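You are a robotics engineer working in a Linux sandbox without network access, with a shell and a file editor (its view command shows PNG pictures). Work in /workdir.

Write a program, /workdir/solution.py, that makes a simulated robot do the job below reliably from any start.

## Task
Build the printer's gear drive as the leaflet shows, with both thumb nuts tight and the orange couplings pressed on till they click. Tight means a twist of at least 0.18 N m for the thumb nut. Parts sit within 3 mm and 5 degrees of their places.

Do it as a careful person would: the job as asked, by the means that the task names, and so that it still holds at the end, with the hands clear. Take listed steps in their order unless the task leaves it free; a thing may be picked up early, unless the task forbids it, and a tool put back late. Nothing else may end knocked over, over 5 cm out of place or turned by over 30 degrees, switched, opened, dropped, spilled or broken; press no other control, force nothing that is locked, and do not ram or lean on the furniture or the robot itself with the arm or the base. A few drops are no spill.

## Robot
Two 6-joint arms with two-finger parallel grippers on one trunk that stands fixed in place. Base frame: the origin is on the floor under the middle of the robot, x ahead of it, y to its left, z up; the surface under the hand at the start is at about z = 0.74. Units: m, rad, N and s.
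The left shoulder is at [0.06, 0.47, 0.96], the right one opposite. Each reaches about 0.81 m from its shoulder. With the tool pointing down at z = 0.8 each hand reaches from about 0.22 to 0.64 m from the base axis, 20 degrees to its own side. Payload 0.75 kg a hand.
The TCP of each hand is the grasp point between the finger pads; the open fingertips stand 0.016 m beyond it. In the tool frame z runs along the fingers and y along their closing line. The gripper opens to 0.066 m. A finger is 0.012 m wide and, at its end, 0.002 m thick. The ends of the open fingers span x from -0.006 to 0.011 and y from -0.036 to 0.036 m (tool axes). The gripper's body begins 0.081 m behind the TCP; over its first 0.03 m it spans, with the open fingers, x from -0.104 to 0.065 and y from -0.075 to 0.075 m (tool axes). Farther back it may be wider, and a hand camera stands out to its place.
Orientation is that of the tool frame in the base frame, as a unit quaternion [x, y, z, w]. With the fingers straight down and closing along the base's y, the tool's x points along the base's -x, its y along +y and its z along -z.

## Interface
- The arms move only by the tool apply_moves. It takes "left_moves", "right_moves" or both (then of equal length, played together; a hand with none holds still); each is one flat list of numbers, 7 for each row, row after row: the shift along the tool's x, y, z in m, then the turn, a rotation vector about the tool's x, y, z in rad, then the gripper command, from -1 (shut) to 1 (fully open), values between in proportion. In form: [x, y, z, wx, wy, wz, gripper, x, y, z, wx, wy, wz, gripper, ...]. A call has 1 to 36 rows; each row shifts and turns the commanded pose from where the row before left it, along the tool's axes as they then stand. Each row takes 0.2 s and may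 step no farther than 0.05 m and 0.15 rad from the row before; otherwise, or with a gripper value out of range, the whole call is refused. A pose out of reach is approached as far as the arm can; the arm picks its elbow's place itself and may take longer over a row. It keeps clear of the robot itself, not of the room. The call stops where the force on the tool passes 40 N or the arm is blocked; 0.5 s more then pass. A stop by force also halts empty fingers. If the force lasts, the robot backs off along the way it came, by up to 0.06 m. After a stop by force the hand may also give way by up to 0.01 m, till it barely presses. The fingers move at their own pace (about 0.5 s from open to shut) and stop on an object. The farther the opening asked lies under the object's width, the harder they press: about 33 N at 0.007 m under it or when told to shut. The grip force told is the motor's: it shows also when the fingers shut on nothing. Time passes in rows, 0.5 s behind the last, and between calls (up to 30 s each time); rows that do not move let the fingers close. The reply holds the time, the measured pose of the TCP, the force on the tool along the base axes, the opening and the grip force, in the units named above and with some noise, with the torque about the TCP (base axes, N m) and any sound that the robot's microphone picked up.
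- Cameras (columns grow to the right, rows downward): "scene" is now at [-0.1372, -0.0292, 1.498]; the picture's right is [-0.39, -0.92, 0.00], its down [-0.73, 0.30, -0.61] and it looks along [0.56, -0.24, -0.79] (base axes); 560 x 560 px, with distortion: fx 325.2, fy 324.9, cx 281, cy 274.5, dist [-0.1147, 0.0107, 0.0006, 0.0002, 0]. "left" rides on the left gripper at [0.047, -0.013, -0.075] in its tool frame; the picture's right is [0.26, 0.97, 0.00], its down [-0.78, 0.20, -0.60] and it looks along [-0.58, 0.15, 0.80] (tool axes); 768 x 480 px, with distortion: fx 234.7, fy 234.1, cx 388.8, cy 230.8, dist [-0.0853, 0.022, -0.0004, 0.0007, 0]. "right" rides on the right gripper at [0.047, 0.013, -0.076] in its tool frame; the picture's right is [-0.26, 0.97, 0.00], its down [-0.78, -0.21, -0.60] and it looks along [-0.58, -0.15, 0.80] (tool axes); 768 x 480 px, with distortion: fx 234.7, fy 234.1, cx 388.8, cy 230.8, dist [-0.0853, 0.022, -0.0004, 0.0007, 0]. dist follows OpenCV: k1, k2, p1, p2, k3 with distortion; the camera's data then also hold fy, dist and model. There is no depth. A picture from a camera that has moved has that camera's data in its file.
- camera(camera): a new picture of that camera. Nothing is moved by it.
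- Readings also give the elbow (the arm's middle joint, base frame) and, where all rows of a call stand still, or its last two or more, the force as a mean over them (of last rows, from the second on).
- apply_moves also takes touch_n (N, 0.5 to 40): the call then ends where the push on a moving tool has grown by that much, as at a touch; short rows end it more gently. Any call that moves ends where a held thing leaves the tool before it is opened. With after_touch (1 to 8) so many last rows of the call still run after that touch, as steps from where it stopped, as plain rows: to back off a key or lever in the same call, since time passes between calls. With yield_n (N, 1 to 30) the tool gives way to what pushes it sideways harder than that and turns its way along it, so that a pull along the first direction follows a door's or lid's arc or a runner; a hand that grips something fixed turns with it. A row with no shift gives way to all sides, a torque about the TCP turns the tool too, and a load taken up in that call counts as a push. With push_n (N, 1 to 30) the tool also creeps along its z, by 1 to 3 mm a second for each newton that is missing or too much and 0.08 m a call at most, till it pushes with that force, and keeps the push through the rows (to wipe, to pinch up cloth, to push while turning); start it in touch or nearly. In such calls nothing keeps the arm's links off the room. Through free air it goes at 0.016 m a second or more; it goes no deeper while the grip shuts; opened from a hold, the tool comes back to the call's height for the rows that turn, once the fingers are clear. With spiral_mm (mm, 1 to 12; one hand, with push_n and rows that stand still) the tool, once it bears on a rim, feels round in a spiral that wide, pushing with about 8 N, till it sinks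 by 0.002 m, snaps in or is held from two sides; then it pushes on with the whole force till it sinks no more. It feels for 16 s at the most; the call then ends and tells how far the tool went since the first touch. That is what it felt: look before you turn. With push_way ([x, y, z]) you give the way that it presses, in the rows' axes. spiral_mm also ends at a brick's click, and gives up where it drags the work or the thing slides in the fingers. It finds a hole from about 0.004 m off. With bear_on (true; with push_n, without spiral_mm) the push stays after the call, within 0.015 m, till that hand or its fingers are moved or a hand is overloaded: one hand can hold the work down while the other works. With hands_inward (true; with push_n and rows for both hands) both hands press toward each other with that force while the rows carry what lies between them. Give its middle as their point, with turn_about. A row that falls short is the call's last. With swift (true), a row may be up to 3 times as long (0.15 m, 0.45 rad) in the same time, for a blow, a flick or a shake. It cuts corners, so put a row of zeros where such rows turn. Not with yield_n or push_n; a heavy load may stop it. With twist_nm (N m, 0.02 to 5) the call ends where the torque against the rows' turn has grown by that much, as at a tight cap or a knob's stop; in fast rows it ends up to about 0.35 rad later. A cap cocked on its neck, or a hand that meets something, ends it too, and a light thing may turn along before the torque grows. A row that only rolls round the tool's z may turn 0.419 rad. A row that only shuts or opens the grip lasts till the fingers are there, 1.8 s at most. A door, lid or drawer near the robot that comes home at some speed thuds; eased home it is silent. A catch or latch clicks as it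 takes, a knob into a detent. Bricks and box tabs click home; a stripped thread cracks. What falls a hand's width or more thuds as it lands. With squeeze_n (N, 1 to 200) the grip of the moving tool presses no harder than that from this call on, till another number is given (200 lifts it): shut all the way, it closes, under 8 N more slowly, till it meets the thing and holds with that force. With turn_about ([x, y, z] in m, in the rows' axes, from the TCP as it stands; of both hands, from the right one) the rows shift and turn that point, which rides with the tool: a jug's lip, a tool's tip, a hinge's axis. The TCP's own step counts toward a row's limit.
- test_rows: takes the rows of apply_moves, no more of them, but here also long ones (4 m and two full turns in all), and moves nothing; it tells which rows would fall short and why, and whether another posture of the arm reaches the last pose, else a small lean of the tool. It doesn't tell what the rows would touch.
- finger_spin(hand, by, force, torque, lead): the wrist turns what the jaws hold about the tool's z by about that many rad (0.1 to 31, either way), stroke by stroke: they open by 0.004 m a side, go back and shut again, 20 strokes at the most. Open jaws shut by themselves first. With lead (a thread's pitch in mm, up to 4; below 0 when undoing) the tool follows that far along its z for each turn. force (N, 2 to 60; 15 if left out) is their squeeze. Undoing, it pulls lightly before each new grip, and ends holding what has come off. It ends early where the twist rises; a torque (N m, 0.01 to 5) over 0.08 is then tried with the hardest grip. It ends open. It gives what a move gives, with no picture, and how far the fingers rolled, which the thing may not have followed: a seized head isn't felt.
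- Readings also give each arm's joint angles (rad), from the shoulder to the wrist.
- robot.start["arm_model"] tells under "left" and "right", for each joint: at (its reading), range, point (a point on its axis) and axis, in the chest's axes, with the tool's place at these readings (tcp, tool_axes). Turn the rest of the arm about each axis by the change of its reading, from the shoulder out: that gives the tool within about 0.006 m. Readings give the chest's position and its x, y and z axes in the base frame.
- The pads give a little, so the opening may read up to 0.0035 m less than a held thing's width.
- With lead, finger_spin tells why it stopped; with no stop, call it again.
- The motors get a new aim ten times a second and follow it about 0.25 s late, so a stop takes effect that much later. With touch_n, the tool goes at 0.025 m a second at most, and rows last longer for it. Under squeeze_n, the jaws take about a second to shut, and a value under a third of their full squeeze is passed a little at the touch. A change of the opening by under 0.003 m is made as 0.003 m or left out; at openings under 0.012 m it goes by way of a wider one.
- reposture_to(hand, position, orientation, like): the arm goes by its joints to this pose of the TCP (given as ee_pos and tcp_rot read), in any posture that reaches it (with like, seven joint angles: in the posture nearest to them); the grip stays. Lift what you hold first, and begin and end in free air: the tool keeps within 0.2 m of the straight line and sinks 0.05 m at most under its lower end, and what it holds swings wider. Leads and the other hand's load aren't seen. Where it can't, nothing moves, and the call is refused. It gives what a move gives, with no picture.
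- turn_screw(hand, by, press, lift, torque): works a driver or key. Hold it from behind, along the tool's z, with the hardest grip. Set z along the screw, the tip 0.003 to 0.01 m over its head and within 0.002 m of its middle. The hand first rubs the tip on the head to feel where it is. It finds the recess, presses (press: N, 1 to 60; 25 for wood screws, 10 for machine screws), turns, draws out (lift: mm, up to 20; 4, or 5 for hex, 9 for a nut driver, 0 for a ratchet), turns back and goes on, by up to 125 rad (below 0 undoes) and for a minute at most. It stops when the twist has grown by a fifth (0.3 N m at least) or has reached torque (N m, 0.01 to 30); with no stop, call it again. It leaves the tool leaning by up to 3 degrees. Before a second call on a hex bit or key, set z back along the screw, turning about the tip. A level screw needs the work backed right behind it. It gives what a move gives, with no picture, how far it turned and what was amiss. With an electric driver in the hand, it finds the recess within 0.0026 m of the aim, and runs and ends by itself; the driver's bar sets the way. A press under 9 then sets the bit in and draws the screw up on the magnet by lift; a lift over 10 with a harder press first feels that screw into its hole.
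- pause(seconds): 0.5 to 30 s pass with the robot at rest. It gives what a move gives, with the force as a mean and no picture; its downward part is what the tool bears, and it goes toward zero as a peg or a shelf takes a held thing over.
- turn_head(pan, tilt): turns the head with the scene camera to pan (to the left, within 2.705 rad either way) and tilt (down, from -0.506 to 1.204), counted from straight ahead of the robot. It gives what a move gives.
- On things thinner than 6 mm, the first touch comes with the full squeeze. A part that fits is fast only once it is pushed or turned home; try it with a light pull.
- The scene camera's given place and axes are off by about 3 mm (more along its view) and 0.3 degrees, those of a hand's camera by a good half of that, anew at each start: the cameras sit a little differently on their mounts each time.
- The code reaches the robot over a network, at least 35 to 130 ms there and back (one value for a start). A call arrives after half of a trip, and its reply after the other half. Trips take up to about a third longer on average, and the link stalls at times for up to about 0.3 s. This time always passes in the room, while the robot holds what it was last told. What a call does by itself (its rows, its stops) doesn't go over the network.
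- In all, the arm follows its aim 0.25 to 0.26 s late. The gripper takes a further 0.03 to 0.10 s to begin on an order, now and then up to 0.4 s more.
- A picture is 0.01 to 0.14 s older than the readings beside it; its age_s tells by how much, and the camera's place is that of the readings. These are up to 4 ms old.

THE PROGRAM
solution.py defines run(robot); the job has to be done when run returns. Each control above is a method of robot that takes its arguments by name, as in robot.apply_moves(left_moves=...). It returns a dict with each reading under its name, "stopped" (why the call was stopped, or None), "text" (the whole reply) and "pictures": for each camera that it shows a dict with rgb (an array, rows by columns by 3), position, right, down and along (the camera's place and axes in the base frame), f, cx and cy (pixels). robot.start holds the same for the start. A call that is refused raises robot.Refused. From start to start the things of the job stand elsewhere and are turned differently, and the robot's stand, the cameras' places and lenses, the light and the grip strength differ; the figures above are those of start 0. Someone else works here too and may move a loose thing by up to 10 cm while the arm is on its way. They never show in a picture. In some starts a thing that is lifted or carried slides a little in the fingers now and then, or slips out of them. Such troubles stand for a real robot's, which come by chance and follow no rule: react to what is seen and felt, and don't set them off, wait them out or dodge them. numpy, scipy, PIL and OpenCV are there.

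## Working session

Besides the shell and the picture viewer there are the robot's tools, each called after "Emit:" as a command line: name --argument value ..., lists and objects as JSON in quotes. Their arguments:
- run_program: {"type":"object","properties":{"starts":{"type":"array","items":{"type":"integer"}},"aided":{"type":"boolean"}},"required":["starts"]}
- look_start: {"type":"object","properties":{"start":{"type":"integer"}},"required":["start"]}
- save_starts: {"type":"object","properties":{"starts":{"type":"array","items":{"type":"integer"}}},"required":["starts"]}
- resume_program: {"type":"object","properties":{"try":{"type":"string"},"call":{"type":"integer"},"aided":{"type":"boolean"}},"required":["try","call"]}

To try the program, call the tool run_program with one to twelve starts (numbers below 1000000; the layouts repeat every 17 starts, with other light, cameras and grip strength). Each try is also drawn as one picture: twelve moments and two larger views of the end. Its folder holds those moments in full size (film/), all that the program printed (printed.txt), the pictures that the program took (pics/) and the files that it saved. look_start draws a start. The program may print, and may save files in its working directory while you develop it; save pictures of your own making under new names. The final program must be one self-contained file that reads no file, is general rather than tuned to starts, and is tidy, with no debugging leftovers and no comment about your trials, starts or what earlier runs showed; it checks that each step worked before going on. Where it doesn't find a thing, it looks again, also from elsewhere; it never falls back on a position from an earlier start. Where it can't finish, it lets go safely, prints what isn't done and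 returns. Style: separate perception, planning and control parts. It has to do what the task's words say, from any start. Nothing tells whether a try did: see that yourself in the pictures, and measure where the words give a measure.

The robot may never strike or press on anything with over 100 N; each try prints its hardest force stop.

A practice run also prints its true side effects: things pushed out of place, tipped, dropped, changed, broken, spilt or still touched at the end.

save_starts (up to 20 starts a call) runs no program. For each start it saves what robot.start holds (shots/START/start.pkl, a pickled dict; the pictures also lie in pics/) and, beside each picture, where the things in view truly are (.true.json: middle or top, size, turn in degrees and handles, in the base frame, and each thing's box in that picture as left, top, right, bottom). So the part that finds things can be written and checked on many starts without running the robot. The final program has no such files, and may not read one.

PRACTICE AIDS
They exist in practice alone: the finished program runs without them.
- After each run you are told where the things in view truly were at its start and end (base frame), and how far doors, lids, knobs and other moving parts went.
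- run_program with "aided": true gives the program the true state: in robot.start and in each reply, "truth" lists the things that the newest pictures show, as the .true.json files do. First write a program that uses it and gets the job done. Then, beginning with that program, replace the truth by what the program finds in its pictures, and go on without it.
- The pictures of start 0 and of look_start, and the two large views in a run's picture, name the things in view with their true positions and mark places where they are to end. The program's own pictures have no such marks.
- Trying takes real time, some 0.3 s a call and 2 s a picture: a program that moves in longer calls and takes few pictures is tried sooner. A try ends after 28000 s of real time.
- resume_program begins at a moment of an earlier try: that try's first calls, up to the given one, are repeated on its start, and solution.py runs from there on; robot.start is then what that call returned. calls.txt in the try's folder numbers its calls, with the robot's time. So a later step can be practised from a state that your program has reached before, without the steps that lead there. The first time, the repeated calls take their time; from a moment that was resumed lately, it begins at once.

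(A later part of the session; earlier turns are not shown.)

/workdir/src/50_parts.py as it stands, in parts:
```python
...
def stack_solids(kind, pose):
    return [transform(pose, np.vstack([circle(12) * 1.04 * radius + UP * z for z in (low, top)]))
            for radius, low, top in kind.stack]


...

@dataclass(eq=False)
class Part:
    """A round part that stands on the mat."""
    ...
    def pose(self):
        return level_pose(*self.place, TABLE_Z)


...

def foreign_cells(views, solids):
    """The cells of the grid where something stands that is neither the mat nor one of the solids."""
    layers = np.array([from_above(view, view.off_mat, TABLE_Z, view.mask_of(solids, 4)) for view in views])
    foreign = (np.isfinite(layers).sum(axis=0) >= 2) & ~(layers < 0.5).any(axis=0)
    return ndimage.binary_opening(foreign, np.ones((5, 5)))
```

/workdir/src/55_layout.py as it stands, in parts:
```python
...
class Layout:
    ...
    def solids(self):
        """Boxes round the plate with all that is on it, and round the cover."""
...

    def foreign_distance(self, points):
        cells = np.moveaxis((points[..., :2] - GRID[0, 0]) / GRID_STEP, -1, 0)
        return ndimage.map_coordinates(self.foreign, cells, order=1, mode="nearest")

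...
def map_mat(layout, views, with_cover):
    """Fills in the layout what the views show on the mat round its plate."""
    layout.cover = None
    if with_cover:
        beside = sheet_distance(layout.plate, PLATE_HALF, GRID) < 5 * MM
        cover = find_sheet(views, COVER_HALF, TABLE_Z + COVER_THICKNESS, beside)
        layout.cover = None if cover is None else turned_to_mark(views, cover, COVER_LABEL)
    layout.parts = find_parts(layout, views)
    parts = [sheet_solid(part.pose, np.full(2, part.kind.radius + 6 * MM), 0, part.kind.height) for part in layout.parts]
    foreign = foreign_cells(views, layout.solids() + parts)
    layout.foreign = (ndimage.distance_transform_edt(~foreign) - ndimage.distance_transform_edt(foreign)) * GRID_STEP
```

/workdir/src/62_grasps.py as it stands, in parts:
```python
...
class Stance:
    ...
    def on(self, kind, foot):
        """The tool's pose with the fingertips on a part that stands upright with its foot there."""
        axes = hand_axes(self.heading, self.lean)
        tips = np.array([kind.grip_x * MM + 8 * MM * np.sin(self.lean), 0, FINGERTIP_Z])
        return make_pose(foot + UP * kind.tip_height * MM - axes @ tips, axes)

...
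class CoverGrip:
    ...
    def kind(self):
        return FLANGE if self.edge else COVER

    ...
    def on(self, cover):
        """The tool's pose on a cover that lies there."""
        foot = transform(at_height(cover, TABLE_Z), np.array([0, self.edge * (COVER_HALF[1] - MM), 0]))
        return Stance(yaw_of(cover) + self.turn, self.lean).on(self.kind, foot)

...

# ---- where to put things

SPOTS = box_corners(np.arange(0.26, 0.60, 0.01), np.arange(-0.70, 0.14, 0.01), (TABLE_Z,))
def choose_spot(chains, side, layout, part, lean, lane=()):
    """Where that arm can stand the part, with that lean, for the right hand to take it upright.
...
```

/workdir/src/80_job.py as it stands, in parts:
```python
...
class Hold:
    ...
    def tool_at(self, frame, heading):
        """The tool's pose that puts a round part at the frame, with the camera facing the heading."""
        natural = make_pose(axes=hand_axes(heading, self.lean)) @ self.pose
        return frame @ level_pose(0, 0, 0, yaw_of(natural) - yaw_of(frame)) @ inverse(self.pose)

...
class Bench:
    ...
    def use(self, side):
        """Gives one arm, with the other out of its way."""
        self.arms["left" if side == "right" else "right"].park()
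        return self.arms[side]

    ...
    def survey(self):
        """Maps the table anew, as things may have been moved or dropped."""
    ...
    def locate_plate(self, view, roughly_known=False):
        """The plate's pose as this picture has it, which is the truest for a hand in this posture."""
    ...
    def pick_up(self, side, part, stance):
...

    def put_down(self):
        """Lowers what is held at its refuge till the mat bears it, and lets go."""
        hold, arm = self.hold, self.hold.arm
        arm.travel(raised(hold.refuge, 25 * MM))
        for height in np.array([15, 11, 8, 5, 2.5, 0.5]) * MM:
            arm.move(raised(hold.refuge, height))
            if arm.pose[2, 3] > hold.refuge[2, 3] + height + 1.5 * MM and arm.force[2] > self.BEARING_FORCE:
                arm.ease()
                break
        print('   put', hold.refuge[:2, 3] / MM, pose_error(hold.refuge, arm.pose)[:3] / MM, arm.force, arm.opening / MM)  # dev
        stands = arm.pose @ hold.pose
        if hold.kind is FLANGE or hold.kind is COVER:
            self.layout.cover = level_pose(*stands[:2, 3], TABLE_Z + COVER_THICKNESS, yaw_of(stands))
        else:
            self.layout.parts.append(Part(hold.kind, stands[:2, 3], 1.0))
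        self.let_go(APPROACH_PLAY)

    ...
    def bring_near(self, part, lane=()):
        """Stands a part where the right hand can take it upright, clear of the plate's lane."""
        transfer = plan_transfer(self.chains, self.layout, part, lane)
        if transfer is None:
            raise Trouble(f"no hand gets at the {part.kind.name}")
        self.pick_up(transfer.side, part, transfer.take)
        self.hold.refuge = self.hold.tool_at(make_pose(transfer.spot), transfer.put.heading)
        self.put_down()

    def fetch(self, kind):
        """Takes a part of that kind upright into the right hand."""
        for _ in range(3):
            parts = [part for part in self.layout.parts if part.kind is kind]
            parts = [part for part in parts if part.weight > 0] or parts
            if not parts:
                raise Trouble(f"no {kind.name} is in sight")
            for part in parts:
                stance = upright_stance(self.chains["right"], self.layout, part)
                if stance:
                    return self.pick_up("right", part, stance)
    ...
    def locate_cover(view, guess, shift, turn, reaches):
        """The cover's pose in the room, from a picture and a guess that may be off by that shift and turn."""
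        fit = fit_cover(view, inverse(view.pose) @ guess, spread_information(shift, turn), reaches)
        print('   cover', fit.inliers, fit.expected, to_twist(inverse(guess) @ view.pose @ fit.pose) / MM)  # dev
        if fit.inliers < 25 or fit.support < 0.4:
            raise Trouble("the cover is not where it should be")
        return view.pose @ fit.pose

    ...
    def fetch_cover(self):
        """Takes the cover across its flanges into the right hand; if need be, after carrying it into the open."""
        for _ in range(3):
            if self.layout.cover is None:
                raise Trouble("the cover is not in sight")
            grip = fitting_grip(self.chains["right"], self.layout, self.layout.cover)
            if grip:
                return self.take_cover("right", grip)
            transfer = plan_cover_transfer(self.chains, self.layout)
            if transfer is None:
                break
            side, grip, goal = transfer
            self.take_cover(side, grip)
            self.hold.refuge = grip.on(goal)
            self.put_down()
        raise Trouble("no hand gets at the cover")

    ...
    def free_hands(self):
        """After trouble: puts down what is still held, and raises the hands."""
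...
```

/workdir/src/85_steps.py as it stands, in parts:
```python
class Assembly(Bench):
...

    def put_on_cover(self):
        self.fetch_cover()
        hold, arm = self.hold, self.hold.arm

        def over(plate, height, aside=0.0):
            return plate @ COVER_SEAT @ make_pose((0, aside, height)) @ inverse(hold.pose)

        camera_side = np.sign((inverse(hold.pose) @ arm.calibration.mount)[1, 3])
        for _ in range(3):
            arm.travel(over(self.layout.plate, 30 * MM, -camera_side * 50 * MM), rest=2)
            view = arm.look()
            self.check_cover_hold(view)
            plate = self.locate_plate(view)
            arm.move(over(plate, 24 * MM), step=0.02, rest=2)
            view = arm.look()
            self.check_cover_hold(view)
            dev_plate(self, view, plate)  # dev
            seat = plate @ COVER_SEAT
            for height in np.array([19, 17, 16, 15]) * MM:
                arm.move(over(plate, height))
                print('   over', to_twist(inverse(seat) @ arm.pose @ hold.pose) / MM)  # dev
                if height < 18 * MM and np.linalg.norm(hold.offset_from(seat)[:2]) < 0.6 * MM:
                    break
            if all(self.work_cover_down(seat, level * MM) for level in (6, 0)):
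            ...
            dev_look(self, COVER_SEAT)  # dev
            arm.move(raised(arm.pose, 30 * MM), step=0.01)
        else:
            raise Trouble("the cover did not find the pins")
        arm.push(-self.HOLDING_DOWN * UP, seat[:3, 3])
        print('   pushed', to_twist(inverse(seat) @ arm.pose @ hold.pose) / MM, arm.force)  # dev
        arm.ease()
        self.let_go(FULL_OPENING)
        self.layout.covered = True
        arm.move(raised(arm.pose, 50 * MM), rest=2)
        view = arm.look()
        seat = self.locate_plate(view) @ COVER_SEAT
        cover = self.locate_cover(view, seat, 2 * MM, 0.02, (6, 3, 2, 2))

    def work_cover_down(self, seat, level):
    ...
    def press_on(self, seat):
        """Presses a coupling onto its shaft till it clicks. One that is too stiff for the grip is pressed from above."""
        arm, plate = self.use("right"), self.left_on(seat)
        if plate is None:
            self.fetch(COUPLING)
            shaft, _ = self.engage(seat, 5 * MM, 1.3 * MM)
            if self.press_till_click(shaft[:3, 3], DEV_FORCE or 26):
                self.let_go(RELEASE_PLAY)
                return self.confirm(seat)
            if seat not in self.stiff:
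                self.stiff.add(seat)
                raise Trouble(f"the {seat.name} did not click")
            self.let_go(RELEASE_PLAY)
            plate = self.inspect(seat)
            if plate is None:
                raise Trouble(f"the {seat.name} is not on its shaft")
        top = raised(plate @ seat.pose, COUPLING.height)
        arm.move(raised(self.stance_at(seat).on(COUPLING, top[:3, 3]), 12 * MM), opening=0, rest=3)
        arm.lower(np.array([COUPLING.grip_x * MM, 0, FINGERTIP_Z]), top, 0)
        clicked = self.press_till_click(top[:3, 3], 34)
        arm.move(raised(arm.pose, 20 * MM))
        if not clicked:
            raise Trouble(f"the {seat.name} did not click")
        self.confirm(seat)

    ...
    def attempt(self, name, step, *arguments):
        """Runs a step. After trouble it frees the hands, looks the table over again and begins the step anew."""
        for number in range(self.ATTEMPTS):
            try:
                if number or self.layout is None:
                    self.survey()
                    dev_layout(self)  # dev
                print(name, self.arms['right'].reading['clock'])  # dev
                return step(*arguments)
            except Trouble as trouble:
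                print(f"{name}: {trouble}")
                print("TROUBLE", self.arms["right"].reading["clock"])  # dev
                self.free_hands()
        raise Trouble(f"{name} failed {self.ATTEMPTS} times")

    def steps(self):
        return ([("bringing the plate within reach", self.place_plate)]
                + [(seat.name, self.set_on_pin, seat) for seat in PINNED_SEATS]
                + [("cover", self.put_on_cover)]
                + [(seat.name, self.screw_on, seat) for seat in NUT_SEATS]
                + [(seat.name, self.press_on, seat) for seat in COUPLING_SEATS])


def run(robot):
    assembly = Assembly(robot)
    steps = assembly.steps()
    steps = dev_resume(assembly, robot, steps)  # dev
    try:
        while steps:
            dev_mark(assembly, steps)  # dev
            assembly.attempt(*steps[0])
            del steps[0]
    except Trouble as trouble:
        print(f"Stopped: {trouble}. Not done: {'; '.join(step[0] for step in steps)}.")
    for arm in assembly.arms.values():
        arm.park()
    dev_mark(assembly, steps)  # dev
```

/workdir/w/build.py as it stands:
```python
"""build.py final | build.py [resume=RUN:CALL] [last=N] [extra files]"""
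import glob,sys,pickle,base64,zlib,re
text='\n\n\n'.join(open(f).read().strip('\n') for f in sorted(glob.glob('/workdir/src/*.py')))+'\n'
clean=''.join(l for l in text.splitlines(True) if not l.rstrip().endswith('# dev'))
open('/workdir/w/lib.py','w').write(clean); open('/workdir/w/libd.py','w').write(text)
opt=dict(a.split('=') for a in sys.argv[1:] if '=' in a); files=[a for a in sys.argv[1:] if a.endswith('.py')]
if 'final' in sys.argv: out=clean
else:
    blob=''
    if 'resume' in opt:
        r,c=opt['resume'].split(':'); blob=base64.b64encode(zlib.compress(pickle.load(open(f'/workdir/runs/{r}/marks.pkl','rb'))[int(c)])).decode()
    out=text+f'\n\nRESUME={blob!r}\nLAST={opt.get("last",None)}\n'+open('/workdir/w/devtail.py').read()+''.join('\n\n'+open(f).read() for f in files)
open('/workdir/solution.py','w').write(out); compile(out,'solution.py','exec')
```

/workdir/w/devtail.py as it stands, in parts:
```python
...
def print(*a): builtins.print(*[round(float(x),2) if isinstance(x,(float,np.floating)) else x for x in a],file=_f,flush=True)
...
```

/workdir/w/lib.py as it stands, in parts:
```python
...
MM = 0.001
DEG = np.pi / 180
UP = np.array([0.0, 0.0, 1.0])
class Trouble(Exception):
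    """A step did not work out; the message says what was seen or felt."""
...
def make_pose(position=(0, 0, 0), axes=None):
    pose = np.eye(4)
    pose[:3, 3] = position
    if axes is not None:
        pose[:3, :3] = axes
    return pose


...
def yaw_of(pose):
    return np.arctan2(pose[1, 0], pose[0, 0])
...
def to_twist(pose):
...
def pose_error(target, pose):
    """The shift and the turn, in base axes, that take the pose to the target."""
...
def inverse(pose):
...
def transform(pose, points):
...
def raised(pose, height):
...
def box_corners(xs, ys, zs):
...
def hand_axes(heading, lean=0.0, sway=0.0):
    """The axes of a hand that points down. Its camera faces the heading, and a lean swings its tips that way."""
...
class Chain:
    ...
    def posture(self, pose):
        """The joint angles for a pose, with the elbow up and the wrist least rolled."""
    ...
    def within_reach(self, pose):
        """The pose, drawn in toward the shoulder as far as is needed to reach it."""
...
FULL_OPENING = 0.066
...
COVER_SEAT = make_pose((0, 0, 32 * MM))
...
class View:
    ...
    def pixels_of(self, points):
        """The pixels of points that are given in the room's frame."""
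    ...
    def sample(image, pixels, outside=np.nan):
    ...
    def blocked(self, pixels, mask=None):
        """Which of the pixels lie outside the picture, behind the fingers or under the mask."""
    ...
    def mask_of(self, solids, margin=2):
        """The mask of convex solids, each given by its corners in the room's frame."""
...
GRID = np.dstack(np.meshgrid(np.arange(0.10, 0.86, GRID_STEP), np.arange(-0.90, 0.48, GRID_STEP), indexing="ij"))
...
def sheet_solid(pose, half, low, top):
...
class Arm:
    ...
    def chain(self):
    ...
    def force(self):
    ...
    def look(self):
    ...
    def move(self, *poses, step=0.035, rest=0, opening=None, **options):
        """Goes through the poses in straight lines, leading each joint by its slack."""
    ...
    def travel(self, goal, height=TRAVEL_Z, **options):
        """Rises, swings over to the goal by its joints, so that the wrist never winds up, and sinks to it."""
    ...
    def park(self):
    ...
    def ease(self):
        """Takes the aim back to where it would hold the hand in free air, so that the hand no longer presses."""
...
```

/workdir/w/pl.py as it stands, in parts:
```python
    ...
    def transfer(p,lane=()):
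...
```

```bash
cd /workdir; rm -rf src_022; cp -r src src_022; python3 - <<'E'
import re
def sub(f,a,b):
    s=open(f).read(); assert s.count(a)==1,(f,a,s.count(a)); open(f,'w').write(s.replace(a,b))
sub('src/50_parts.py','''def foreign_cells(views, solids):''','''def mat_is_bare(view, spot, radius, solids):
    """Whether a picture shows nothing but the mat, and the solids, within that radius of a spot."""
    steps = np.arange(-radius, radius, 3 * MM)
    points = box_corners(steps, steps, (4 * MM,))
    pixels = view.pixels_of(spot + points[np.hypot(points[:, 0], points[:, 1]) < radius])
    covered = view.sample(view.off_mat, pixels[~view.blocked(pixels, view.mask_of(solids, 4))]) > 0.6
    print('   bare', len(pixels), len(covered), covered.sum())  # dev
    return covered.sum() < 8


def foreign_cells(views, solids):''')
sub('src/55_layout.py','''    def foreign_distance(self, points):''','''    def part_solids(self):
        """Boxes round the loose parts, with some room for error."""
        return [sheet_solid(part.pose, np.full(2, part.kind.radius + 6 * MM), 0, part.kind.height) for part in self.parts]

    def add_foreign(self, spot, radius):
        self.foreign = np.minimum(self.foreign, np.linalg.norm(GRID - spot[:2], axis=-1) - radius)

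    def foreign_distance(self, points):''')
sub('src/55_layout.py','''    parts = [sheet_solid(part.pose, np.full(2, part.kind.radius + 6 * MM), 0, part.kind.height) for part in layout.parts]
    foreign = foreign_cells(views, layout.solids() + parts)
''','''    foreign = foreign_cells(views, layout.solids() + layout.part_solids())
''')
sub('src/62_grasps.py','''@dataclass
class Transfer:''','''def spot_look(spot, stance):
    """The pose from which the camera sees a spot past the part in the fingers."""
    axes = hand_axes(stance.heading, stance.lean)
    return make_pose(spot - axes @ (np.array([50, 0, 200]) * MM), axes)


@dataclass
class Transfer:''')
sub('src/80_job.py','''    def put_down(self):
        """Lowers what is held at its refuge till the mat bears it, and lets go."""
        hold, arm = self.hold, self.hold.arm
        arm.travel(raised(hold.refuge, 25 * MM))
        for height in np.array([15, 11, 8, 5, 2.5, 0.5]) * MM:
            arm.move(raised(hold.refuge, height))
            if arm.pose[2, 3] > hold.refuge[2, 3] + height + 1.5 * MM and arm.force[2] > self.BEARING_FORCE:
                arm.ease()
                break
        print('   put', hold.refuge[:2, 3] / MM, pose_error(hold.refuge, arm.pose)[:3] / MM, arm.force, arm.opening / MM)  # dev
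''','''    def put_down(self, goal):
        """Lowers what is held, with the tool at the goal, till the mat bears it, and lets go."""
        hold, arm = self.hold, self.hold.arm
        arm.travel(raised(goal, 25 * MM))
        for height in np.array([20, 15, 11, 8, 5, 2.5, 0.5]) * MM:
            arm.move(raised(goal, height))
            if arm.pose[2, 3] > goal[2, 3] + height + 1.5 * MM and arm.force[2] > self.BEARING_FORCE:
                arm.ease()
                break
        print('   put', goal[:2, 3] / MM, pose_error(goal, arm.pose)[:3] / MM, arm.force, arm.opening / MM)  # dev
        if goal is not hold.refuge and arm.pose[2, 3] > goal[2, 3] + 6 * MM:
            raise Trouble(f"the {hold.kind.name} was stopped above the mat")
''')
sub('src/80_job.py','''        self.pick_up(transfer.side, part, transfer.take)
        self.hold.refuge = self.hold.tool_at(make_pose(transfer.spot), transfer.put.heading)
        self.put_down()
''','''        self.pick_up(transfer.side, part, transfer.take)
        hold, arm, layout = self.hold, self.hold.arm, self.layout
        goal, radius = (transfer.spot, transfer.put), part.kind.radius + 10 * MM
        while goal:
            spot, stance = goal
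            arm.travel(arm.chain.within_reach(spot_look(spot, stance)), rest=2)
            view = arm.look()
            known = layout.solids() + layout.part_solids() + stack_solids(part.kind, arm.pose @ hold.pose)
            if mat_is_bare(view, spot, radius, known):
                return self.put_down(hold.tool_at(make_pose(spot), stance.heading))
            layout.add_foreign(spot, radius + 20 * MM)
            goal = choose_spot(self.chains, transfer.side, layout, part, stance.lean, lane)
        raise Trouble(f"there is no free spot for the {part.kind.name}")
''')
sub('src/80_job.py','''            self.hold.refuge = grip.on(goal)
            self.put_down()
''','''            self.put_down(grip.on(goal))
''')
sub('src/80_job.py','''            else:
                self.put_down()
''','''            else:
                self.put_down(hold.refuge)
''')
sub('src/85_steps.py','''    def put_on_cover(self):
        self.fetch_cover()
        hold, arm = self.hold, self.hold.arm
''','''    def put_on_cover(self):
        if not self.layout.covered:
            self.fetch_cover()
            self.lay_cover()
        arm = self.use("right")
        arm.travel(cover_look(arm.chain, self.layout.plate), rest=2, opening=FULL_OPENING)
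        view = arm.look()
        seat = self.locate_plate(view) @ COVER_SEAT
        miss = to_twist(inverse(seat) @ self.locate_cover(view, seat, 2 * MM, 0.02, (6, 3, 2, 2)))
        if np.abs(miss[:3]).max() > 3 * MM or np.abs(miss[3:]).max() > 2 * DEG:
            raise Trouble("the cover does not lie on its spacers")

    def lay_cover(self):
        """Lowers the held cover over the pins, presses it down and lets go."""
        hold, arm = self.hold, self.hold.arm
''')
sub('src/85_steps.py','''        self.layout.covered = True
        arm.move(raised(arm.pose, 50 * MM), rest=2)
        view = arm.look()
        seat = self.locate_plate(view) @ COVER_SEAT
        cover = self.locate_cover(view, seat, 2 * MM, 0.02, (6, 3, 2, 2))
''','''        self.layout.covered = True
''')
sub('src/62_grasps.py','''# ---- where to put things
''','''def cover_look(chain, plate):
    """The pose from which the cover on the plate is seen along its length."""
    poses = [make_pose(transform(plate, UP * 0.12), hand_axes(yaw_of(plate) + turn)) for turn in (0, np.pi)]
    return chain.within_reach(min(poses, key=lambda pose: abs(chain.posture(pose)[5])))


# ---- where to put things
''')
sub('src/85_steps.py','DEV_FORCE or 26','26')
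sub('src/85_steps.py','''                if number or self.layout is None:
                    self.survey()
''','''                if number or self.layout is None:
                    self.free_hands()
                    self.survey()
''')
sub('src/85_steps.py','''                print("TROUBLE", self.arms["right"].reading["clock"])  # dev
                self.free_hands()
''','''                print("TROUBLE", self.arms["right"].reading["clock"])  # dev
''')
sub('src/85_steps.py','''    def steps(self):''','''    def withdraw(self):
        """Lets go of everything and takes both hands clear of the work."""
        for action in [self.free_hands] + [arm.park for arm in self.arms.values()]:
            try:
                action()
            except Trouble as trouble:
                print(f"clearing the hands: {trouble}")

    def steps(self):''')
sub('src/85_steps.py','''    for arm in assembly.arms.values():
        arm.park()
''','''    assembly.withdraw()
''')
E
sed -i "s/globals()\['DEV_FORCE'\]=.*/pass/" w/devtail.py; python3 w/build.py; grep -n -A14 'pushed' runs/022_start200/out.txt | cut -c1-150
```

```text
308:   pushed [ 0.31 -0.58  2.15 -8.1  -3.52 -0.36] [ 5.5  4.3 15.5]
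309-   # 405
310-   plate 210 212 [ 0.13  0.1   0.18 -0.92  1.79 -1.86]
311-   cover 149 159 [-0.3  -0.2   0.3   4.09  2.58  0.54]
312-MARK 405
313-thumb nut at the pinion's end 462.2
314- pick right thumb nut [ 374.44 -251.82] 35.41 0.0 24.9 462.2
315-   # 407
316-   locate 1 52 63 24 24 0.87 0.85 [ 1.12 -0.17] [-0.77 -0.16] [ 0.04 -0.14 -0.1 ]
317-   at [-0.11 -0.07  0.15  2.42 -2.13 -0.39] [-4.7 -4.   0.6]
318-   shut 24.9
319-   # 413
320-   held [ 1.6  -0.69 19.64] 32 33 [ 1.23 -0.1  19.79] 24 24 [ 1.3  -0.16 19.79]
321-   # 417
322-   hold 24 24 [-0.01 -0.01 -0.  ] 24.9
```

```bash
cd /workdir; sed -i 's/np.abs(miss\[:3\]).max() > 3 \* MM/np.abs(miss[:3]).max() > 3.5 * MM/' src/85_steps.py; python3 w/build.py
```

```text
(no output)
```

Emit:
run_program --starts '[300,301,302,303,304,305,306,307,308,309,310,311]'

```text
start 300: the program ran to its end; ended at 710 s after 541 calls; force stops 0; side effects: none; picture: runs/023_start300/film.png
truly, at the start (base frame, m): drive plate middle [0.5, -0.18, 0.778], turned -90.0 degrees; white double gear middle [0.32, 0.101, 0.753], turned -41.0 degrees; black drum gear middle [0.405, -0.616, 0.749], turned 59.0 degrees; yellow idler gear middle [0.452, -0.01, 0.749], turned 164.0 degrees; tall blue gear middle [0.394, -0.356, 0.753], turned 81.0 degrees; red double gear middle [0.499, -0.43, 0.753], turned -44.0 degrees; green fuser gear middle [0.604, -0.23, 0.749], turned -50.0 degrees; yellow idler gear middle [0.518, -0.348, 0.749], turned 77.0 degrees; gear cover middle [0.325, -0.112, 0.745], turned -77.0 degrees; brass spacer middle [0.477, 0.097, 0.755], turned -179.0 degrees; brass spacer middle [0.603, -0.363, 0.755], turned 20.0 degrees; thumb nut middle [0.474, 0.045, 0.747],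 turned -96.0 degrees; drive coupling middle [0.632, -0.075, 0.749], turned -59.0 degrees; thumb nut middle [0.528, -0.511, 0.747], turned 126.0 degrees; drive coupling middle [0.299, -0.41, 0.749], turned 85.0 degrees
truly, at the end (base frame, m): drive plate middle [0.471, -0.238, 0.778], turned -96.0 degrees; white double gear middle [0.317, 0.1, 0.753], turned -35.0 degrees; black drum gear middle [0.405, -0.616, 0.749], turned 59.0 degrees; yellow idler gear middle [0.452, -0.01, 0.749], turned 164.0 degrees; tall blue gear middle [0.471, -0.249, 0.789], turned 118.0 degrees; red double gear middle [0.48, -0.286, 0.789], turned -36.0 degrees; green fuser gear middle [0.604, -0.23, 0.749], turned -50.0 degrees; yellow idler gear middle [0.411, -0.431, 0.749], turned -9.0 degrees; gear cover middle [0.325, -0.112, 0.745], turned -77.0 degrees; brass spacer middle [0.445, -0.349, 0.789], turned 170.0 degrees; brass spacer middle [0.496, -0.127, 0.789], turned 57.0 degrees; thumb nut middle [0.474, 0.045, 0.747], turned -96.0 degrees; drive coupling middle [0.632, -0.075, 0.749], turned -59.0 degrees; thumb nut middle [0.528, -0.511, 0.747], turned 126.0 degrees; drive coupling middle [0.299, -0.41, 0.749], turned 85.0 degrees; gear chart middle [0.714, -0.588, 0.816], turned -105.0 degrees

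start 301: the program ran to its end; ended at 947 s after 836 calls; force stops 0; side effects: none; picture: runs/023_start301/film.png
truly, at the start (base frame, m): drive plate middle [0.496, -0.106, 0.778], turned -92.0 degrees; white double gear middle [0.61, 0.16, 0.753], turned 120.0 degrees; black drum gear middle [0.544, -0.352, 0.749], turned -138.0 degrees; yellow idler gear middle [0.348, 0.218, 0.749], turned -104.0 degrees; tall blue gear middle [0.622, -0.305, 0.753], turned 8.0 degrees; red double gear middle [0.456, -0.289, 0.753], turned 103.0 degrees; green fuser gear middle [0.362, 0.114, 0.749], turned -15.0 degrees; yellow idler gear middle [0.444, -0.454, 0.749], turned 77.0 degrees; gear cover middle [0.34, -0.119, 0.745], turned -82.0 degrees; brass spacer middle [0.494, 0.07, 0.755], turned -50.0 degrees; brass spacer middle [0.428, -0.352, 0.755], turned -54.0 degrees; thumb nut middle [0.596, 0.037, 0.747], turned -158.0 degrees; drive coupling middle [0.434, 0.122, 0.749], turned 10.0 degrees; thumb nut middle [0.412, -0.553, 0.747], turned 169.0 degrees; drive coupling middle [0.337, -0.37, 0.749], turned -157.0 degrees
truly, at the end (base frame, m): drive plate middle [0.471, -0.223, 0.778], turned -99.0 degrees; white double gear middle [0.481, -0.154, 0.789], turned 84.0 degrees; black drum gear middle [0.465, -0.184, 0.794], turned -113.0 degrees; tall blue gear middle [0.471, -0.234, 0.789], turned 102.0 degrees; red double gear middle [0.478, -0.272, 0.789], turned 88.0 degrees; green fuser gear middle [0.449, -0.289, 0.794], turned -73.0 degrees; gear cover middle [0.471, -0.223, 0.81], turned -99.0 degrees; brass spacer middle [0.44, -0.332, 0.789], turned -105.0 degrees; brass spacer middle [0.502, -0.114, 0.789], turned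 -29.0 degrees; thumb nut middle [0.44, -0.333, 0.815], turned 78.0 degrees; drive coupling middle [0.449, -0.29, 0.817], turned -73.0 degrees; thumb nut middle [0.502, -0.114, 0.813], turned 175.0 degrees; drive coupling middle [0.465, -0.184, 0.816], turned 175.0 degrees; gear chart middle [0.718, -0.588, 0.816], turned -117.0 degrees

start 302: the program ran to its end; ended at 960 s after 752 calls; force stops 0; side effects: none; picture: runs/023_start302/film.png
truly, at the start (base frame, m): drive plate middle [0.499, -0.271, 0.778], turned 90.0 degrees; white double gear middle [0.299, 0.098, 0.753], turned -46.0 degrees; black drum gear middle [0.39, -0.59, 0.749], turned 161.0 degrees; yellow idler gear middle [0.411, 0.186, 0.749], turned -158.0 degrees; tall blue gear middle [0.38, -0.311, 0.753], turned -34.0 degrees; red double gear middle [0.276, -0.391, 0.753], turned 149.0 degrees; green fuser gear middle [0.377, -0.115, 0.749], turned 112.0 degrees; yellow idler gear middle [0.505, -0.479, 0.749], turned -144.0 degrees; gear cover middle [0.257, -0.197, 0.745], turned -85.0 degrees; brass spacer middle [0.348, 0.194, 0.755], turned -17.0 degrees; brass spacer middle [0.323, -0.318, 0.755], turned 53.0 degrees; thumb nut middle [0.375, -0.251, 0.747], turned 124.0 degrees; drive coupling middle [0.364, 0.035, 0.749], turned 178.0 degrees; thumb nut middle [0.471, -0.536, 0.747], turned -164.0 degrees; drive coupling middle [0.474, -0.588, 0.749], turned -10.0 degrees
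truly, at the end (base frame, m): drive plate middle [0.494, -0.274, 0.778], turned 86.0 degrees; white double gear middle [0.49, -0.344, 0.789], turned -56.0 degrees; yellow idler gear middle [0.479, -0.185, 0.794], turned 108.0 degrees; red double gear middle [0.482, -0.226, 0.789], turned 144.0 degrees; yellow idler gear middle [0.476, -0.285, 0.794], turned -97.0 degrees; gear cover middle [0.494, -0.274, 0.809], turned 86.0 degrees; brass spacer middle [0.515, -0.162, 0.789], turned -72.0 degrees; thumb nut middle [0.473, -0.386, 0.813], turned 55.0 degrees; drive coupling middle [0.504, -0.312, 0.816], turned 115.0 degrees; thumb nut middle [0.515, -0.162, 0.813], turned -157.0 degrees; drive coupling middle [0.51, -0.206, 0.815], turned 4.0 degrees; leaflet middle [0.727, -0.2, 0.873], turned -88.0 degrees; gear chart middle [0.754, -0.617, 0.816], turned -102.0 degrees

start 303: the program ran to its end; ended at 1432 s after 1131 calls; force stops 0; side effects: none; picture: runs/023_start303/film.png
truly, at the start (base frame, m): drive plate middle [0.502, -0.209, 0.778], turned -95.0 degrees; white double gear middle [0.498, 0.17, 0.753], turned 35.0 degrees; black drum gear middle [0.461, -0.483, 0.749], turned -109.0 degrees; yellow idler gear middle [0.567, 0.035, 0.749], turned -171.0 degrees; tall blue gear middle [0.546, -0.43, 0.753], turned 108.0 degrees; red double gear middle [0.473, -0.394, 0.753], turned 145.0 degrees; green fuser gear middle [0.316, 0.133, 0.749], turned -174.0 degrees; yellow idler gear middle [0.607, -0.46, 0.749], turned -158.0 degrees; gear cover middle [0.364, -0.209, 0.745], turned 83.0 degrees; brass spacer middle [0.496, 0.013, 0.755], turned -36.0 degrees; brass spacer middle [0.62, -0.167, 0.755], turned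 -83.0 degrees; thumb nut middle [0.405, 0.094, 0.747], turned -38.0 degrees; drive coupling middle [0.273, 0.059, 0.749], turned -70.0 degrees; thumb nut middle [0.584, -0.376, 0.747], turned 21.0 degrees; drive coupling middle [0.409, -0.569, 0.749], turned -55.0 degrees
truly, at the end (base frame, m): drive plate middle [0.465, -0.25, 0.778], turned -100.0 degrees; white double gear middle [0.476, -0.181, 0.789], turned -18.0 degrees; black drum gear middle [0.459, -0.211, 0.794], turned -68.0 degrees; yellow idler gear middle [0.47, -0.34, 0.794], turned 123.0 degrees; green fuser gear middle [0.442, -0.316, 0.794], turned 135.0 degrees; gear cover middle [0.464, -0.251, 0.811], turned -100.0 degrees; brass spacer middle [0.497, -0.141, 0.789], turned -25.0 degrees; thumb nut middle [0.432, -0.359, 0.815], turned -176.0 degrees; drive coupling middle [0.273, 0.059, 0.749], turned -70.0 degrees; thumb nut middle [0.497, -0.141, 0.815], turned -58.0 degrees; drive coupling middle [0.459, -0.211, 0.817], turned -48.0 degrees

start 304: the program ran to its end; ended at 1059 s after 846 calls; force stops 0; side effects: none; picture: runs/023_start304/film.png
truly, at the start (base frame, m): drive plate middle [0.5, -0.13, 0.778], turned -90.0 degrees; white double gear middle [0.371, 0.082, 0.753], turned 176.0 degrees; black drum gear middle [0.379, -0.41, 0.749], turned 40.0 degrees; yellow idler gear middle [0.489, 0.192, 0.749], turned -142.0 degrees; tall blue gear middle [0.302, -0.339, 0.753], turned 143.0 degrees; red double gear middle [0.323, -0.543, 0.753], turned 163.0 degrees; green fuser gear middle [0.609, -0.081, 0.749], turned 68.0 degrees; yellow idler gear middle [0.442, -0.295, 0.749], turned -7.0 degrees; gear cover middle [0.341, -0.135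, 0.745], turned -80.0 degrees; brass spacer middle [0.364, 0.298, 0.755], turned -12.0 degrees; brass spacer middle [0.58, -0.419, 0.755], turned 50.0 degrees; thumb nut middle [0.553, 0.082, 0.747], turned 32.0 degrees; drive coupling middle [0.403, 0.165, 0.749], turned 102.0 degrees; thumb nut middle [0.555, -0.503, 0.747], turned -70.0 degrees; drive coupling middle [0.533, -0.306, 0.749], turned 78.0 degrees
truly, at the end (base frame, m): drive plate middle [0.476, -0.219, 0.778], turned -98.0 degrees; white double gear middle [0.486, -0.15, 0.789], turned 147.0 degrees; black drum gear middle [0.47, -0.181, 0.794], turned 70.0 degrees; tall blue gear middle [0.476, -0.23, 0.789], turned 167.0 degrees; red double gear middle [0.485, -0.268, 0.789], turned -161.0 degrees; green fuser gear middle [0.456, -0.286, 0.794], turned 45.0 degrees; gear cover middle [0.476, -0.219, 0.809], turned -98.0 degrees; brass spacer middle [0.448, -0.329, 0.789], turned -97.0 degrees; thumb nut middle [0.448, -0.33, 0.813], turned -73.0 degrees; drive coupling middle [0.456, -0.286, 0.815], turned 17.0 degrees; thumb nut middle [0.505, -0.109, 0.813], turned -101.0 degrees; drive coupling middle [0.47, -0.181, 0.815], turned 2.0 degrees; gear chart middle [0.731, -0.537, 0.816], turned -87.0 degrees

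start 305: the program ran to its end; ended at 918 s after 758 calls; force stops 0; side effects: none; picture: runs/023_start305/film.png
truly, at the start (base frame, m): drive plate middle [0.522, -0.229, 0.778], turned -61.0 degrees; white double gear middle [0.438, 0.142, 0.753], turned -145.0 degrees; black drum gear middle [0.604, -0.485, 0.749], turned 81.0 degrees; yellow idler gear middle [0.467, -0.005, 0.749], turned -146.0 degrees; tall blue gear middle [0.525, -0.573, 0.753], turned -50.0 degrees; red double gear middle [0.525, -0.454, 0.753], turned -10.0 degrees; green fuser gear middle [0.544, -0.009, 0.749], turned 28.0 degrees; yellow idler gear middle [0.437, -0.606, 0.749], turned -143.0 degrees; gear cover middle [0.328, -0.172, 0.745], turned -81.0 degrees; brass spacer middle [0.535, 0.045, 0.755], turned 2.0 degrees; brass spacer middle [0.528, -0.395, 0.755], turned -143.0 degrees; thumb nut middle [0.403, 0.03, 0.747], turned 100.0 degrees; drive coupling middle [0.291, 0.217, 0.749], turned 67.0 degrees; thumb nut middle [0.423, -0.471, 0.747], turned 102.0 degrees; drive coupling middle [0.331, -0.36, 0.749], turned -98.0 degrees
truly, at the end (base frame, m): drive plate middle [0.52, -0.23, 0.778], turned -61.0 degrees; white double gear middle [0.486, -0.168, 0.789], turned -158.0 degrees; black drum gear middle [0.492, -0.203, 0.794], turned 91.0 degrees; green fuser gear middle [0.544, -0.296, 0.794], turned 10.0 degrees; gear cover middle [0.521, -0.23, 0.809], turned -61.0 degrees; brass spacer middle [0.477, -0.125, 0.789], turned -167.0 degrees; thumb nut middle [0.563, -0.335, 0.813], turned 43.0 degrees; drive coupling middle [0.544, -0.296, 0.816], turned 17.0 degrees; thumb nut middle [0.477, -0.125, 0.813], turned 107.0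 degrees; drive coupling middle [0.492, -0.203, 0.816], turned -91.0 degrees; gear chart middle [0.764, -0.565, 0.816], turned -107.0 degrees

start 306: the program ran to its end; ended at 904 s after 682 calls; force stops 0; side effects: none; picture: runs/023_start306/film.png
truly, at the start (base frame, m): drive plate middle [0.464, -0.285, 0.778], turned -78.0 degrees; white double gear middle [0.297, 0.155, 0.753], turned -144.0 degrees; black drum gear middle [0.294, -0.563, 0.749], turned 157.0 degrees; yellow idler gear middle [0.449, 0.1, 0.749], turned 86.0 degrees; tall blue gear middle [0.392, -0.651, 0.753], turned 91.0 degrees; red double gear middle [0.586, -0.49, 0.753], turned 102.0 degrees; green fuser gear middle [0.501, -0.059, 0.749], turned -156.0 degrees; yellow idler gear middle [0.462, -0.459, 0.749], turned 85.0 degrees; gear cover middle [0.325, -0.264, 0.745], turned -87.0 degrees; brass spacer middle [0.49, 0.092, 0.755], turned 125.0 degrees; brass spacer middle [0.329, -0.068, 0.755], turned 129.0 degrees; thumb nut middle [0.339, 0.086, 0.747], turned -6.0 degrees; drive coupling middle [0.416, -0.111, 0.749], turned 46.0 degrees; thumb nut middle [0.244, -0.285, 0.747], turned 0.0 degrees; drive coupling middle [0.269, -0.625, 0.749], turned -152.0 degrees
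truly, at the end (base frame, m): drive plate middle [0.463, -0.285, 0.778], turned -78.0 degrees; white double gear middle [0.447, -0.216, 0.789], turned -60.0 degrees; black drum gear middle [0.443, -0.251, 0.794], turned -125.0 degrees; yellow idler gear middle [0.502, -0.366, 0.794], turned 40.0 degrees; red double gear middle [0.487, -0.328, 0.789], turned 138.0 degrees; green fuser gear middle [0.467, -0.354, 0.794], turned 171.0 degrees; yellow idler gear middle [0.478, -0.269, 0.794], turned -153.0 degrees; gear cover middle [0.463, -0.284, 0.809], turned -78.0 degrees; brass spacer middle [0.475, -0.398, 0.789], turned 40.0 degrees; brass spacer middle [0.451, -0.172, 0.789], turned 112.0 degrees; thumb nut middle [0.451, -0.171, 0.813], turned -96.0 degrees; drive coupling middle [0.416, -0.111, 0.749], turned 46.0 degrees; thumb nut middle [0.244, -0.285, 0.747], turned 0.0 degrees; drive coupling middle [0.269, -0.625, 0.749], turned -152.0 degrees; gear chart middle [0.746, -0.611, 0.816], turned -97.0 degrees; leaflet middle [0.735, -0.213, 0.873], turned -91.0 degrees

start 307: the program ran to its end; ended at 914 s after 758 calls; force stops 0; side effects: none; picture: runs/023_start307/film.png
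truly, at the start (base frame, m): drive plate middle [0.533, -0.224, 0.778], turned -98.0 degrees; white double gear middle [0.42, 0.209, 0.753], turned 122.0 degrees; black drum gear middle [0.382, -0.663, 0.749], turned -95.0 degrees; yellow idler gear middle [0.511, 0.008, 0.749], turned -135.0 degrees; tall blue gear middle [0.383, -0.543, 0.753], turned 52.0 degrees; red double gear middle [0.561, -0.509, 0.753], turned -56.0 degrees; green fuser gear middle [0.304, 0.1, 0.749], turned 116.0 degrees; yellow idler gear middle [0.569, -0.412, 0.749], turned -71.0 degrees; gear cover middle [0.399, -0.227, 0.745], turned -83.0 degrees; brass spacer middle [0.46, -0.023, 0.755], turned -30.0 degrees; brass spacer middle [0.523, -0.569, 0.755], turned 36.0 degrees; thumb nut middle [0.315, -0.113, 0.747], turned -171.0 degrees; drive coupling middle [0.537, -0.056, 0.749], turned 117.0 degrees; thumb nut middle [0.292, -0.51, 0.747], turned -22.0 degrees; drive coupling middle [0.344, -0.485, 0.749], turned -129.0 degrees; leaflet middle [0.778, -0.222, 0.873], turned -98.0 degrees
truly, at the end (base frame, m): drive plate middle [0.517, -0.315, 0.778], turned -106.0 degrees; white double gear middle [0.536, -0.248, 0.789], turned 63.0 degrees; black drum gear middle [0.515, -0.276, 0.794], turned -30.0 degrees; green fuser gear middle [0.487, -0.378, 0.794], turned 58.0 degrees; gear cover middle [0.517, -0.315, 0.809], turned -106.0 degrees; brass spacer middle [0.473, -0.42, 0.789], turned -69.0 degrees; brass spacer middle [0.561, -0.211, 0.789], turned 74.0 degrees; thumb nut middle [0.561, -0.21, 0.813], turned 96.0 degrees; drive coupling middle [0.486, -0.378, 0.816], turned 55.0 degrees; thumb nut middle [0.472, -0.42, 0.813], turned -55.0 degrees; drive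 coupling middle [0.516, -0.276, 0.816], turned -139.0 degrees; gear chart middle [0.72, -0.629, 0.816], turned -88.0 degrees

start 308: the program ran to its end; ended at 1068 s after 810 calls; force stops 0; side effects: none; picture: runs/023_start308/film.png
truly, at the start (base frame, m): drive plate middle [0.504, -0.17, 0.778], turned 76.0 degrees; white double gear middle [0.503, 0.038, 0.753], turned 4.0 degrees; black drum gear middle [0.492, -0.401, 0.749], turned -3.0 degrees; yellow idler gear middle [0.484, 0.146, 0.749], turned 104.0 degrees; tall blue gear middle [0.279, -0.16, 0.753], turned 130.0 degrees; red double gear middle [0.606, -0.37, 0.753], turned -100.0 degrees; green fuser gear middle [0.348, 0.021, 0.749], turned -155.0 degrees; yellow idler gear middle [0.466, -0.483, 0.749], turned 59.0 degrees; gear cover middle [0.367, -0.171, 0.745], turned -95.0 degrees; brass spacer middle [0.432, 0.105, 0.755], turned -48.0 degrees; brass spacer middle [0.415, -0.405, 0.755], turned -71.0 degrees; thumb nut middle [0.665, 0.093, 0.747], turned 150.0 degrees; drive coupling middle [0.412, 0.011, 0.749], turned -171.0 degrees; thumb nut middle [0.413, -0.508, 0.747], turned -85.0 degrees; drive coupling middle [0.339, -0.351, 0.749], turned 26.0 degrees
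truly, at the end (base frame, m): drive plate middle [0.507, -0.266, 0.778], turned 68.0 degrees; white double gear middle [0.481, -0.332, 0.789], turned -38.0 degrees; black drum gear middle [0.504, -0.306, 0.794], turned 15.0 degrees; yellow idler gear middle [0.521, -0.177, 0.794], turned -5.0 degrees; tall blue gear middle [0.509, -0.256, 0.789], turned 92.0 degrees; red double gear middle [0.511, -0.217, 0.789], turned -82.0 degrees; green fuser gear middle [0.543, -0.206, 0.794], turned 134.0 degrees; yellow idler gear middle [0.486, -0.271, 0.794], turned 89.0 degrees; gear cover middle [0.507, -0.266, 0.809], turned 68.0 degrees; brass spacer middle [0.562, -0.167, 0.789], turned -101.0 degrees; brass spacer middle [0.452, -0.366, 0.789], turned -113.0 degrees; thumb nut middle [0.562, -0.167, 0.813], turned 3.0 degrees; drive coupling middle [0.412, 0.011, 0.749], turned -171.0 degrees; thumb nut middle [0.452, -0.366, 0.813], turned -123.0 degrees; drive coupling middle [0.339, -0.351, 0.749], turned 26.0 degrees

start 309: the program ran to its end; ended at 821 s after 635 calls; force stops 0; side effects: none; picture: runs/023_start309/film.png
truly, at the start (base frame, m): drive plate middle [0.523, -0.155, 0.778], turned 99.0 degrees; white double gear middle [0.414, 0.072, 0.753], turned 63.0 degrees; black drum gear middle [0.291, -0.49, 0.749], turned -45.0 degrees; yellow idler gear middle [0.296, 0.14, 0.749], turned 4.0 degrees; tall blue gear middle [0.594, -0.426, 0.753], turned 151.0 degrees; red double gear middle [0.528, -0.353, 0.753], turned -31.0 degrees; green fuser gear middle [0.41, 0.284, 0.749], turned -50.0 degrees; yellow idler gear middle [0.634, -0.366, 0.749], turned 7.0 degrees; gear cover middle [0.311, -0.09, 0.745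], turned -95.0 degrees; brass spacer middle [0.335, 0.07, 0.755], turned -12.0 degrees; brass spacer middle [0.621, -0.249, 0.755], turned 162.0 degrees; thumb nut middle [0.57, 0.225, 0.747], turned 161.0 degrees; drive coupling middle [0.286, 0.227, 0.749], turned 74.0 degrees; thumb nut middle [0.452, -0.514, 0.747], turned 15.0 degrees; drive coupling middle [0.506, -0.478, 0.749], turned -52.0 degrees
truly, at the end (base frame, m): drive plate middle [0.464, -0.208, 0.778], turned 105.0 degrees; white double gear middle [0.482, -0.276, 0.789], turned 79.0 degrees; black drum gear middle [0.291, -0.49, 0.749], turned -45.0 degrees; yellow idler gear middle [0.297, 0.137, 0.749], turned 13.0 degrees; tall blue gear middle [0.46, -0.198, 0.789], turned 169.0 degrees; red double gear middle [0.438, -0.166, 0.789], turned -10.0 degrees; green fuser gear middle [0.41, 0.284, 0.749], turned -50.0 degrees; yellow idler gear middle [0.451, -0.224, 0.794], turned 61.0 degrees; gear cover middle [0.311, -0.09, 0.745], turned -95.0 degrees; brass spacer middle [0.448, -0.095, 0.789], turned 71.0 degrees; brass spacer middle [0.48, -0.32, 0.789], turned 159.0 degrees; thumb nut middle [0.57, 0.225, 0.747], turned 161.0 degrees; drive coupling middle [0.286, 0.227, 0.749], turned 74.0 degrees; thumb nut middle [0.452, -0.514, 0.747], turned 15.0 degrees; drive coupling middle [0.506, -0.478, 0.749], turned -52.0 degrees; gear chart middle [0.746, -0.529, 0.816], turned -85.0 degrees

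start 310: the program ran to its end; ended at 980 s after 848 calls; force stops 0; side effects: none; picture: runs/023_start310/film.png
truly, at the start (base frame, m): drive plate middle [0.5, -0.205, 0.778], turned -94.0 degrees; white double gear middle [0.613, 0.074, 0.753], turned 56.0 degrees; black drum gear middle [0.615, -0.203, 0.749], turned -104.0 degrees; yellow idler gear middle [0.376, 0.131, 0.749], turned 58.0 degrees; tall blue gear middle [0.562, -0.468, 0.753], turned 56.0 degrees; red double gear middle [0.467, -0.393, 0.753], turned 118.0 degrees; green fuser gear middle [0.524, 0.055, 0.749], turned -160.0 degrees; yellow idler gear middle [0.321, -0.519, 0.749], turned -158.0 degrees; gear cover middle [0.348, -0.173, 0.745], turned -78.0 degrees; brass spacer middle [0.337, 0.264, 0.755], turned 52.0 degrees; brass spacer middle [0.625, -0.263, 0.755], turned 59.0 degrees; drive coupling middle [0.434, 0.216, 0.749], turned 52.0 degrees; thumb nut middle [0.518, -0.528, 0.747], turned 148.0 degrees; drive coupling middle [0.4, -0.44, 0.749], turned -169.0 degrees; gear chart middle [0.72, -0.584, 0.816], turned -103.0 degrees
truly, at the end (base frame, m): drive plate middle [0.484, -0.245, 0.778], turned -98.0 degrees; white double gear middle [0.494, -0.176, 0.789], turned 15.0 degrees; black drum gear middle [0.478, -0.207, 0.794], turned -108.0 degrees; green fuser gear middle [0.463, -0.312, 0.794], turned 139.0 degrees; gear cover middle [0.485, -0.245, 0.809], turned -98.0 degrees; brass spacer middle [0.514, -0.136, 0.789], turned 6.0 degrees; brass spacer middle [0.455, -0.355, 0.789], turned 82.0 degrees; thumb nut middle [0.455, -0.355, 0.813], turned 95.0 degrees; drive coupling middle [0.463, -0.312, 0.816], turned -40.0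 degrees; thumb nut middle [0.514, -0.136, 0.813], turned 124.0 degrees; drive coupling middle [0.478, -0.207, 0.816], turned -180.0 degrees; gear chart middle [0.72, -0.584, 0.816], turned -103.0 degrees

start 311: the program ran to its end; ended at 942 s after 760 calls; force stops 0; side effects: none; picture: runs/023_start311/film.png
truly, at the start (base frame, m): drive plate middle [0.546, -0.149, 0.778], turned 85.0 degrees; white double gear middle [0.585, 0.041, 0.753], turned 41.0 degrees; black drum gear middle [0.378, -0.306, 0.749], turned 108.0 degrees; yellow idler gear middle [0.432, 0.103, 0.749], turned -77.0 degrees; tall blue gear middle [0.377, -0.471, 0.753], turned 98.0 degrees; red double gear middle [0.479, -0.481, 0.753], turned -118.0 degrees; green fuser gear middle [0.295, -0.046, 0.749], turned -67.0 degrees; yellow idler gear middle [0.335, -0.223, 0.749], turned 112.0 degrees; gear cover middle [0.419, -0.11, 0.745], turned -94.0 degrees; brass spacer middle [0.445, 0.203, 0.755], turned 36.0 degrees; brass spacer middle [0.363, -0.539, 0.755], turned -11.0 degrees; thumb nut middle [0.495, 0.126, 0.747], turned -166.0 degrees; drive coupling middle [0.471, 0.047, 0.749], turned 80.0 degrees; drive coupling middle [0.383, -0.375, 0.749], turned -108.0 degrees
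truly, at the end (base frame, m): drive plate middle [0.51, -0.293, 0.778], turned 86.0 degrees; white double gear middle [0.506, -0.363, 0.789], turned 19.0 degrees; yellow idler gear middle [0.495, -0.204, 0.794], turned -155.0 degrees; red double gear middle [0.499, -0.245, 0.789], turned -99.0 degrees; yellow idler gear middle [0.492, -0.304, 0.794], turned 115.0 degrees; gear cover middle [0.511, -0.293, 0.809], turned 86.0 degrees; brass spacer middle [0.53, -0.181, 0.789], turned -24.0 degrees; brass spacer middle [0.49, -0.404, 0.789], turned 8.0 degrees; thumb nut middle [0.531, -0.181, 0.813], turned 75.0 degrees; drive coupling middle [0.526, -0.224, 0.815], turned 11.0 degrees; thumb nut middle [0.49, -0.405, 0.813], turned -163.0 degrees; drive coupling middle [0.52, -0.331, 0.815], turned -127.0 degrees
```

```bash
cd /workdir; python3 w/sum.py 023; grep -h '   bare' runs/023*/out.txt | awk '{print $2,$3,$4}' | sort -k3 -n | tail -20 | paste - - - - -;  grep -h '   bare' runs/023*/out.txt | wc -l; grep -h '   bare' runs/023*/out.txt | awk '{print $3/$2}' | sort -n | head -5
```

```text
023_start300 snaps 0 ['MARK 541']
  @63 L37 bringing the plate within reach: the yellow gear is not where it was seen
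  @287 L204 white gear: there is no free spot for the white gear
  @335 L229 white gear: there is no free spot for the white gear
  @382 L254 white gear: there is no free spot for the white gear
  @429 L279 white gear: there is no free spot for the white gear
  @476 L304 white gear: there is no free spot for the white gear
  @526 L329 white gear: there is no free spot for the white gear
  @526 L331 Stopped: white gear failed 6 times. Not done: white gear; middle yellow gear; outer yellow gear; green gear; black gear; cover; thumb nut at the pinion's end; thumb nut a
023_start301 snaps 2 ['MARK 836']
023_start302 snaps 2 ['MARK 752']
  @491 L396 thumb nut at the pinion's end: the right arm stopped in row 4 (right hand): the held thing left the tool; the commanded pose is now the measured one
023_start303 snaps 0 ['MARK 1131']
  @257 L178 white gear: the left arm stopped in row 1 (left hand): the held thing left the tool; the commanded pose is now the measured one
  @761 L546 thumb nut at the other end: the plate is not where it was
  @822 L610 coupling of the black gear: the coupling of the black gear did not click
  @931 L679 coupling of the black gear: the coupling of the black gear did not click
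  @975 L713 coupling of the black gear: the coupling of the black gear did not click
  @1021 L746 coupling of the black gear: the coupling of the black gear did not click
  @1066 L779 coupling of the black gear: the coupling of the black gear did not click
  @1111 L812 coupling of the black gear: the coupling of the black gear did not click
  @1111 L814 Stopped: coupling of the black gear failed 6 times. Not done: coupling of the black gear; coupling of the green gear.
023_start304 snaps 2 ['MARK 846']
023_start305 snaps 2 ['MARK 758']
023_start306 snaps 0 ['MARK 682']
  @188 L146 white gear: the white gear is not where it was seen
  @561 L427 thumb nut at the other end: no hand gets at the thumb nut
  @585 L445 thumb nut at the other end: no hand gets at the thumb nut
  @609 L463 thumb nut at the other end: no hand gets at the thumb nut
  @633 L481 thumb nut at the other end: no hand gets at the thumb nut
  @657 L499 thumb nut at the other end: no hand gets at the thumb nut
  @681 L517 thumb nut at the other end: no hand gets at the thumb nut
  @681 L519 Stopped: thumb nut at the other end failed 6 times. Not done: thumb nut at the other end; coupling of the black gear; coupling of the green gear.
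023_start307 snaps 2 ['MARK 758']
  @41 L27 bringing the plate within reach: the yellow gear is not where it was seen
023_start308 snaps 0 ['MARK 810']
  @684 L523 thumb nut at the other end: the nut came off its stud
  @713 L541 thumb nut at the other end: the place of the thumb nut at the other end is out of reach
  @737 L559 thumb nut at the other end: the place of the thumb nut at the other end is out of reach
  @761 L577 thumb nut at the other end: the place of the thumb nut at the other end is out of reach
  @785 L595 thumb nut at the other end: the place of the thumb nut at the other end is out of reach
  @809 L613 thumb nut at the other end: the place of the thumb nut at the other end is out of reach
  @809 L615 Stopped: thumb nut at the other end failed 6 times. Not done: thumb nut at the other end; coupling of the black gear; coupling of the green gear.
023_start309 snaps 0 ['MARK 635']
  @369 L261 outer yellow gear: there is no free spot for the yellow gear
  @421 L288 outer yellow gear: there is no free spot for the yellow gear
  @470 L315 outer yellow gear: there is no free spot for the yellow gear
  @520 L342 outer yellow gear: there is no free spot for the yellow gear
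  @569 L369 outer yellow gear: there is no free spot for the yellow gear
  @620 L396 outer yellow gear: there is no free spot for the yellow gear
  @620 L398 Stopped: outer yellow gear failed 6 times. Not done: outer yellow gear; green gear; black gear; cover; thumb nut at the pinion's end; thumb nut at the other end; coupling
023_start310 snaps 2 ['MARK 848']
023_start311 snaps 2 ['MARK 760']
98 98 0	98 98 0	369 369 9	226 224 19	226 224 19
226 224 19	226 224 19	226 224 19	226 224 19	226 226 19
226 226 19	226 226 19	226 226 19	226 226 19	518 516 103
518 516 103	518 517 103	518 517 103	518 517 103	518 517 103
89
0.544715
0.57722
0.586873
0.700772
0.723938
```

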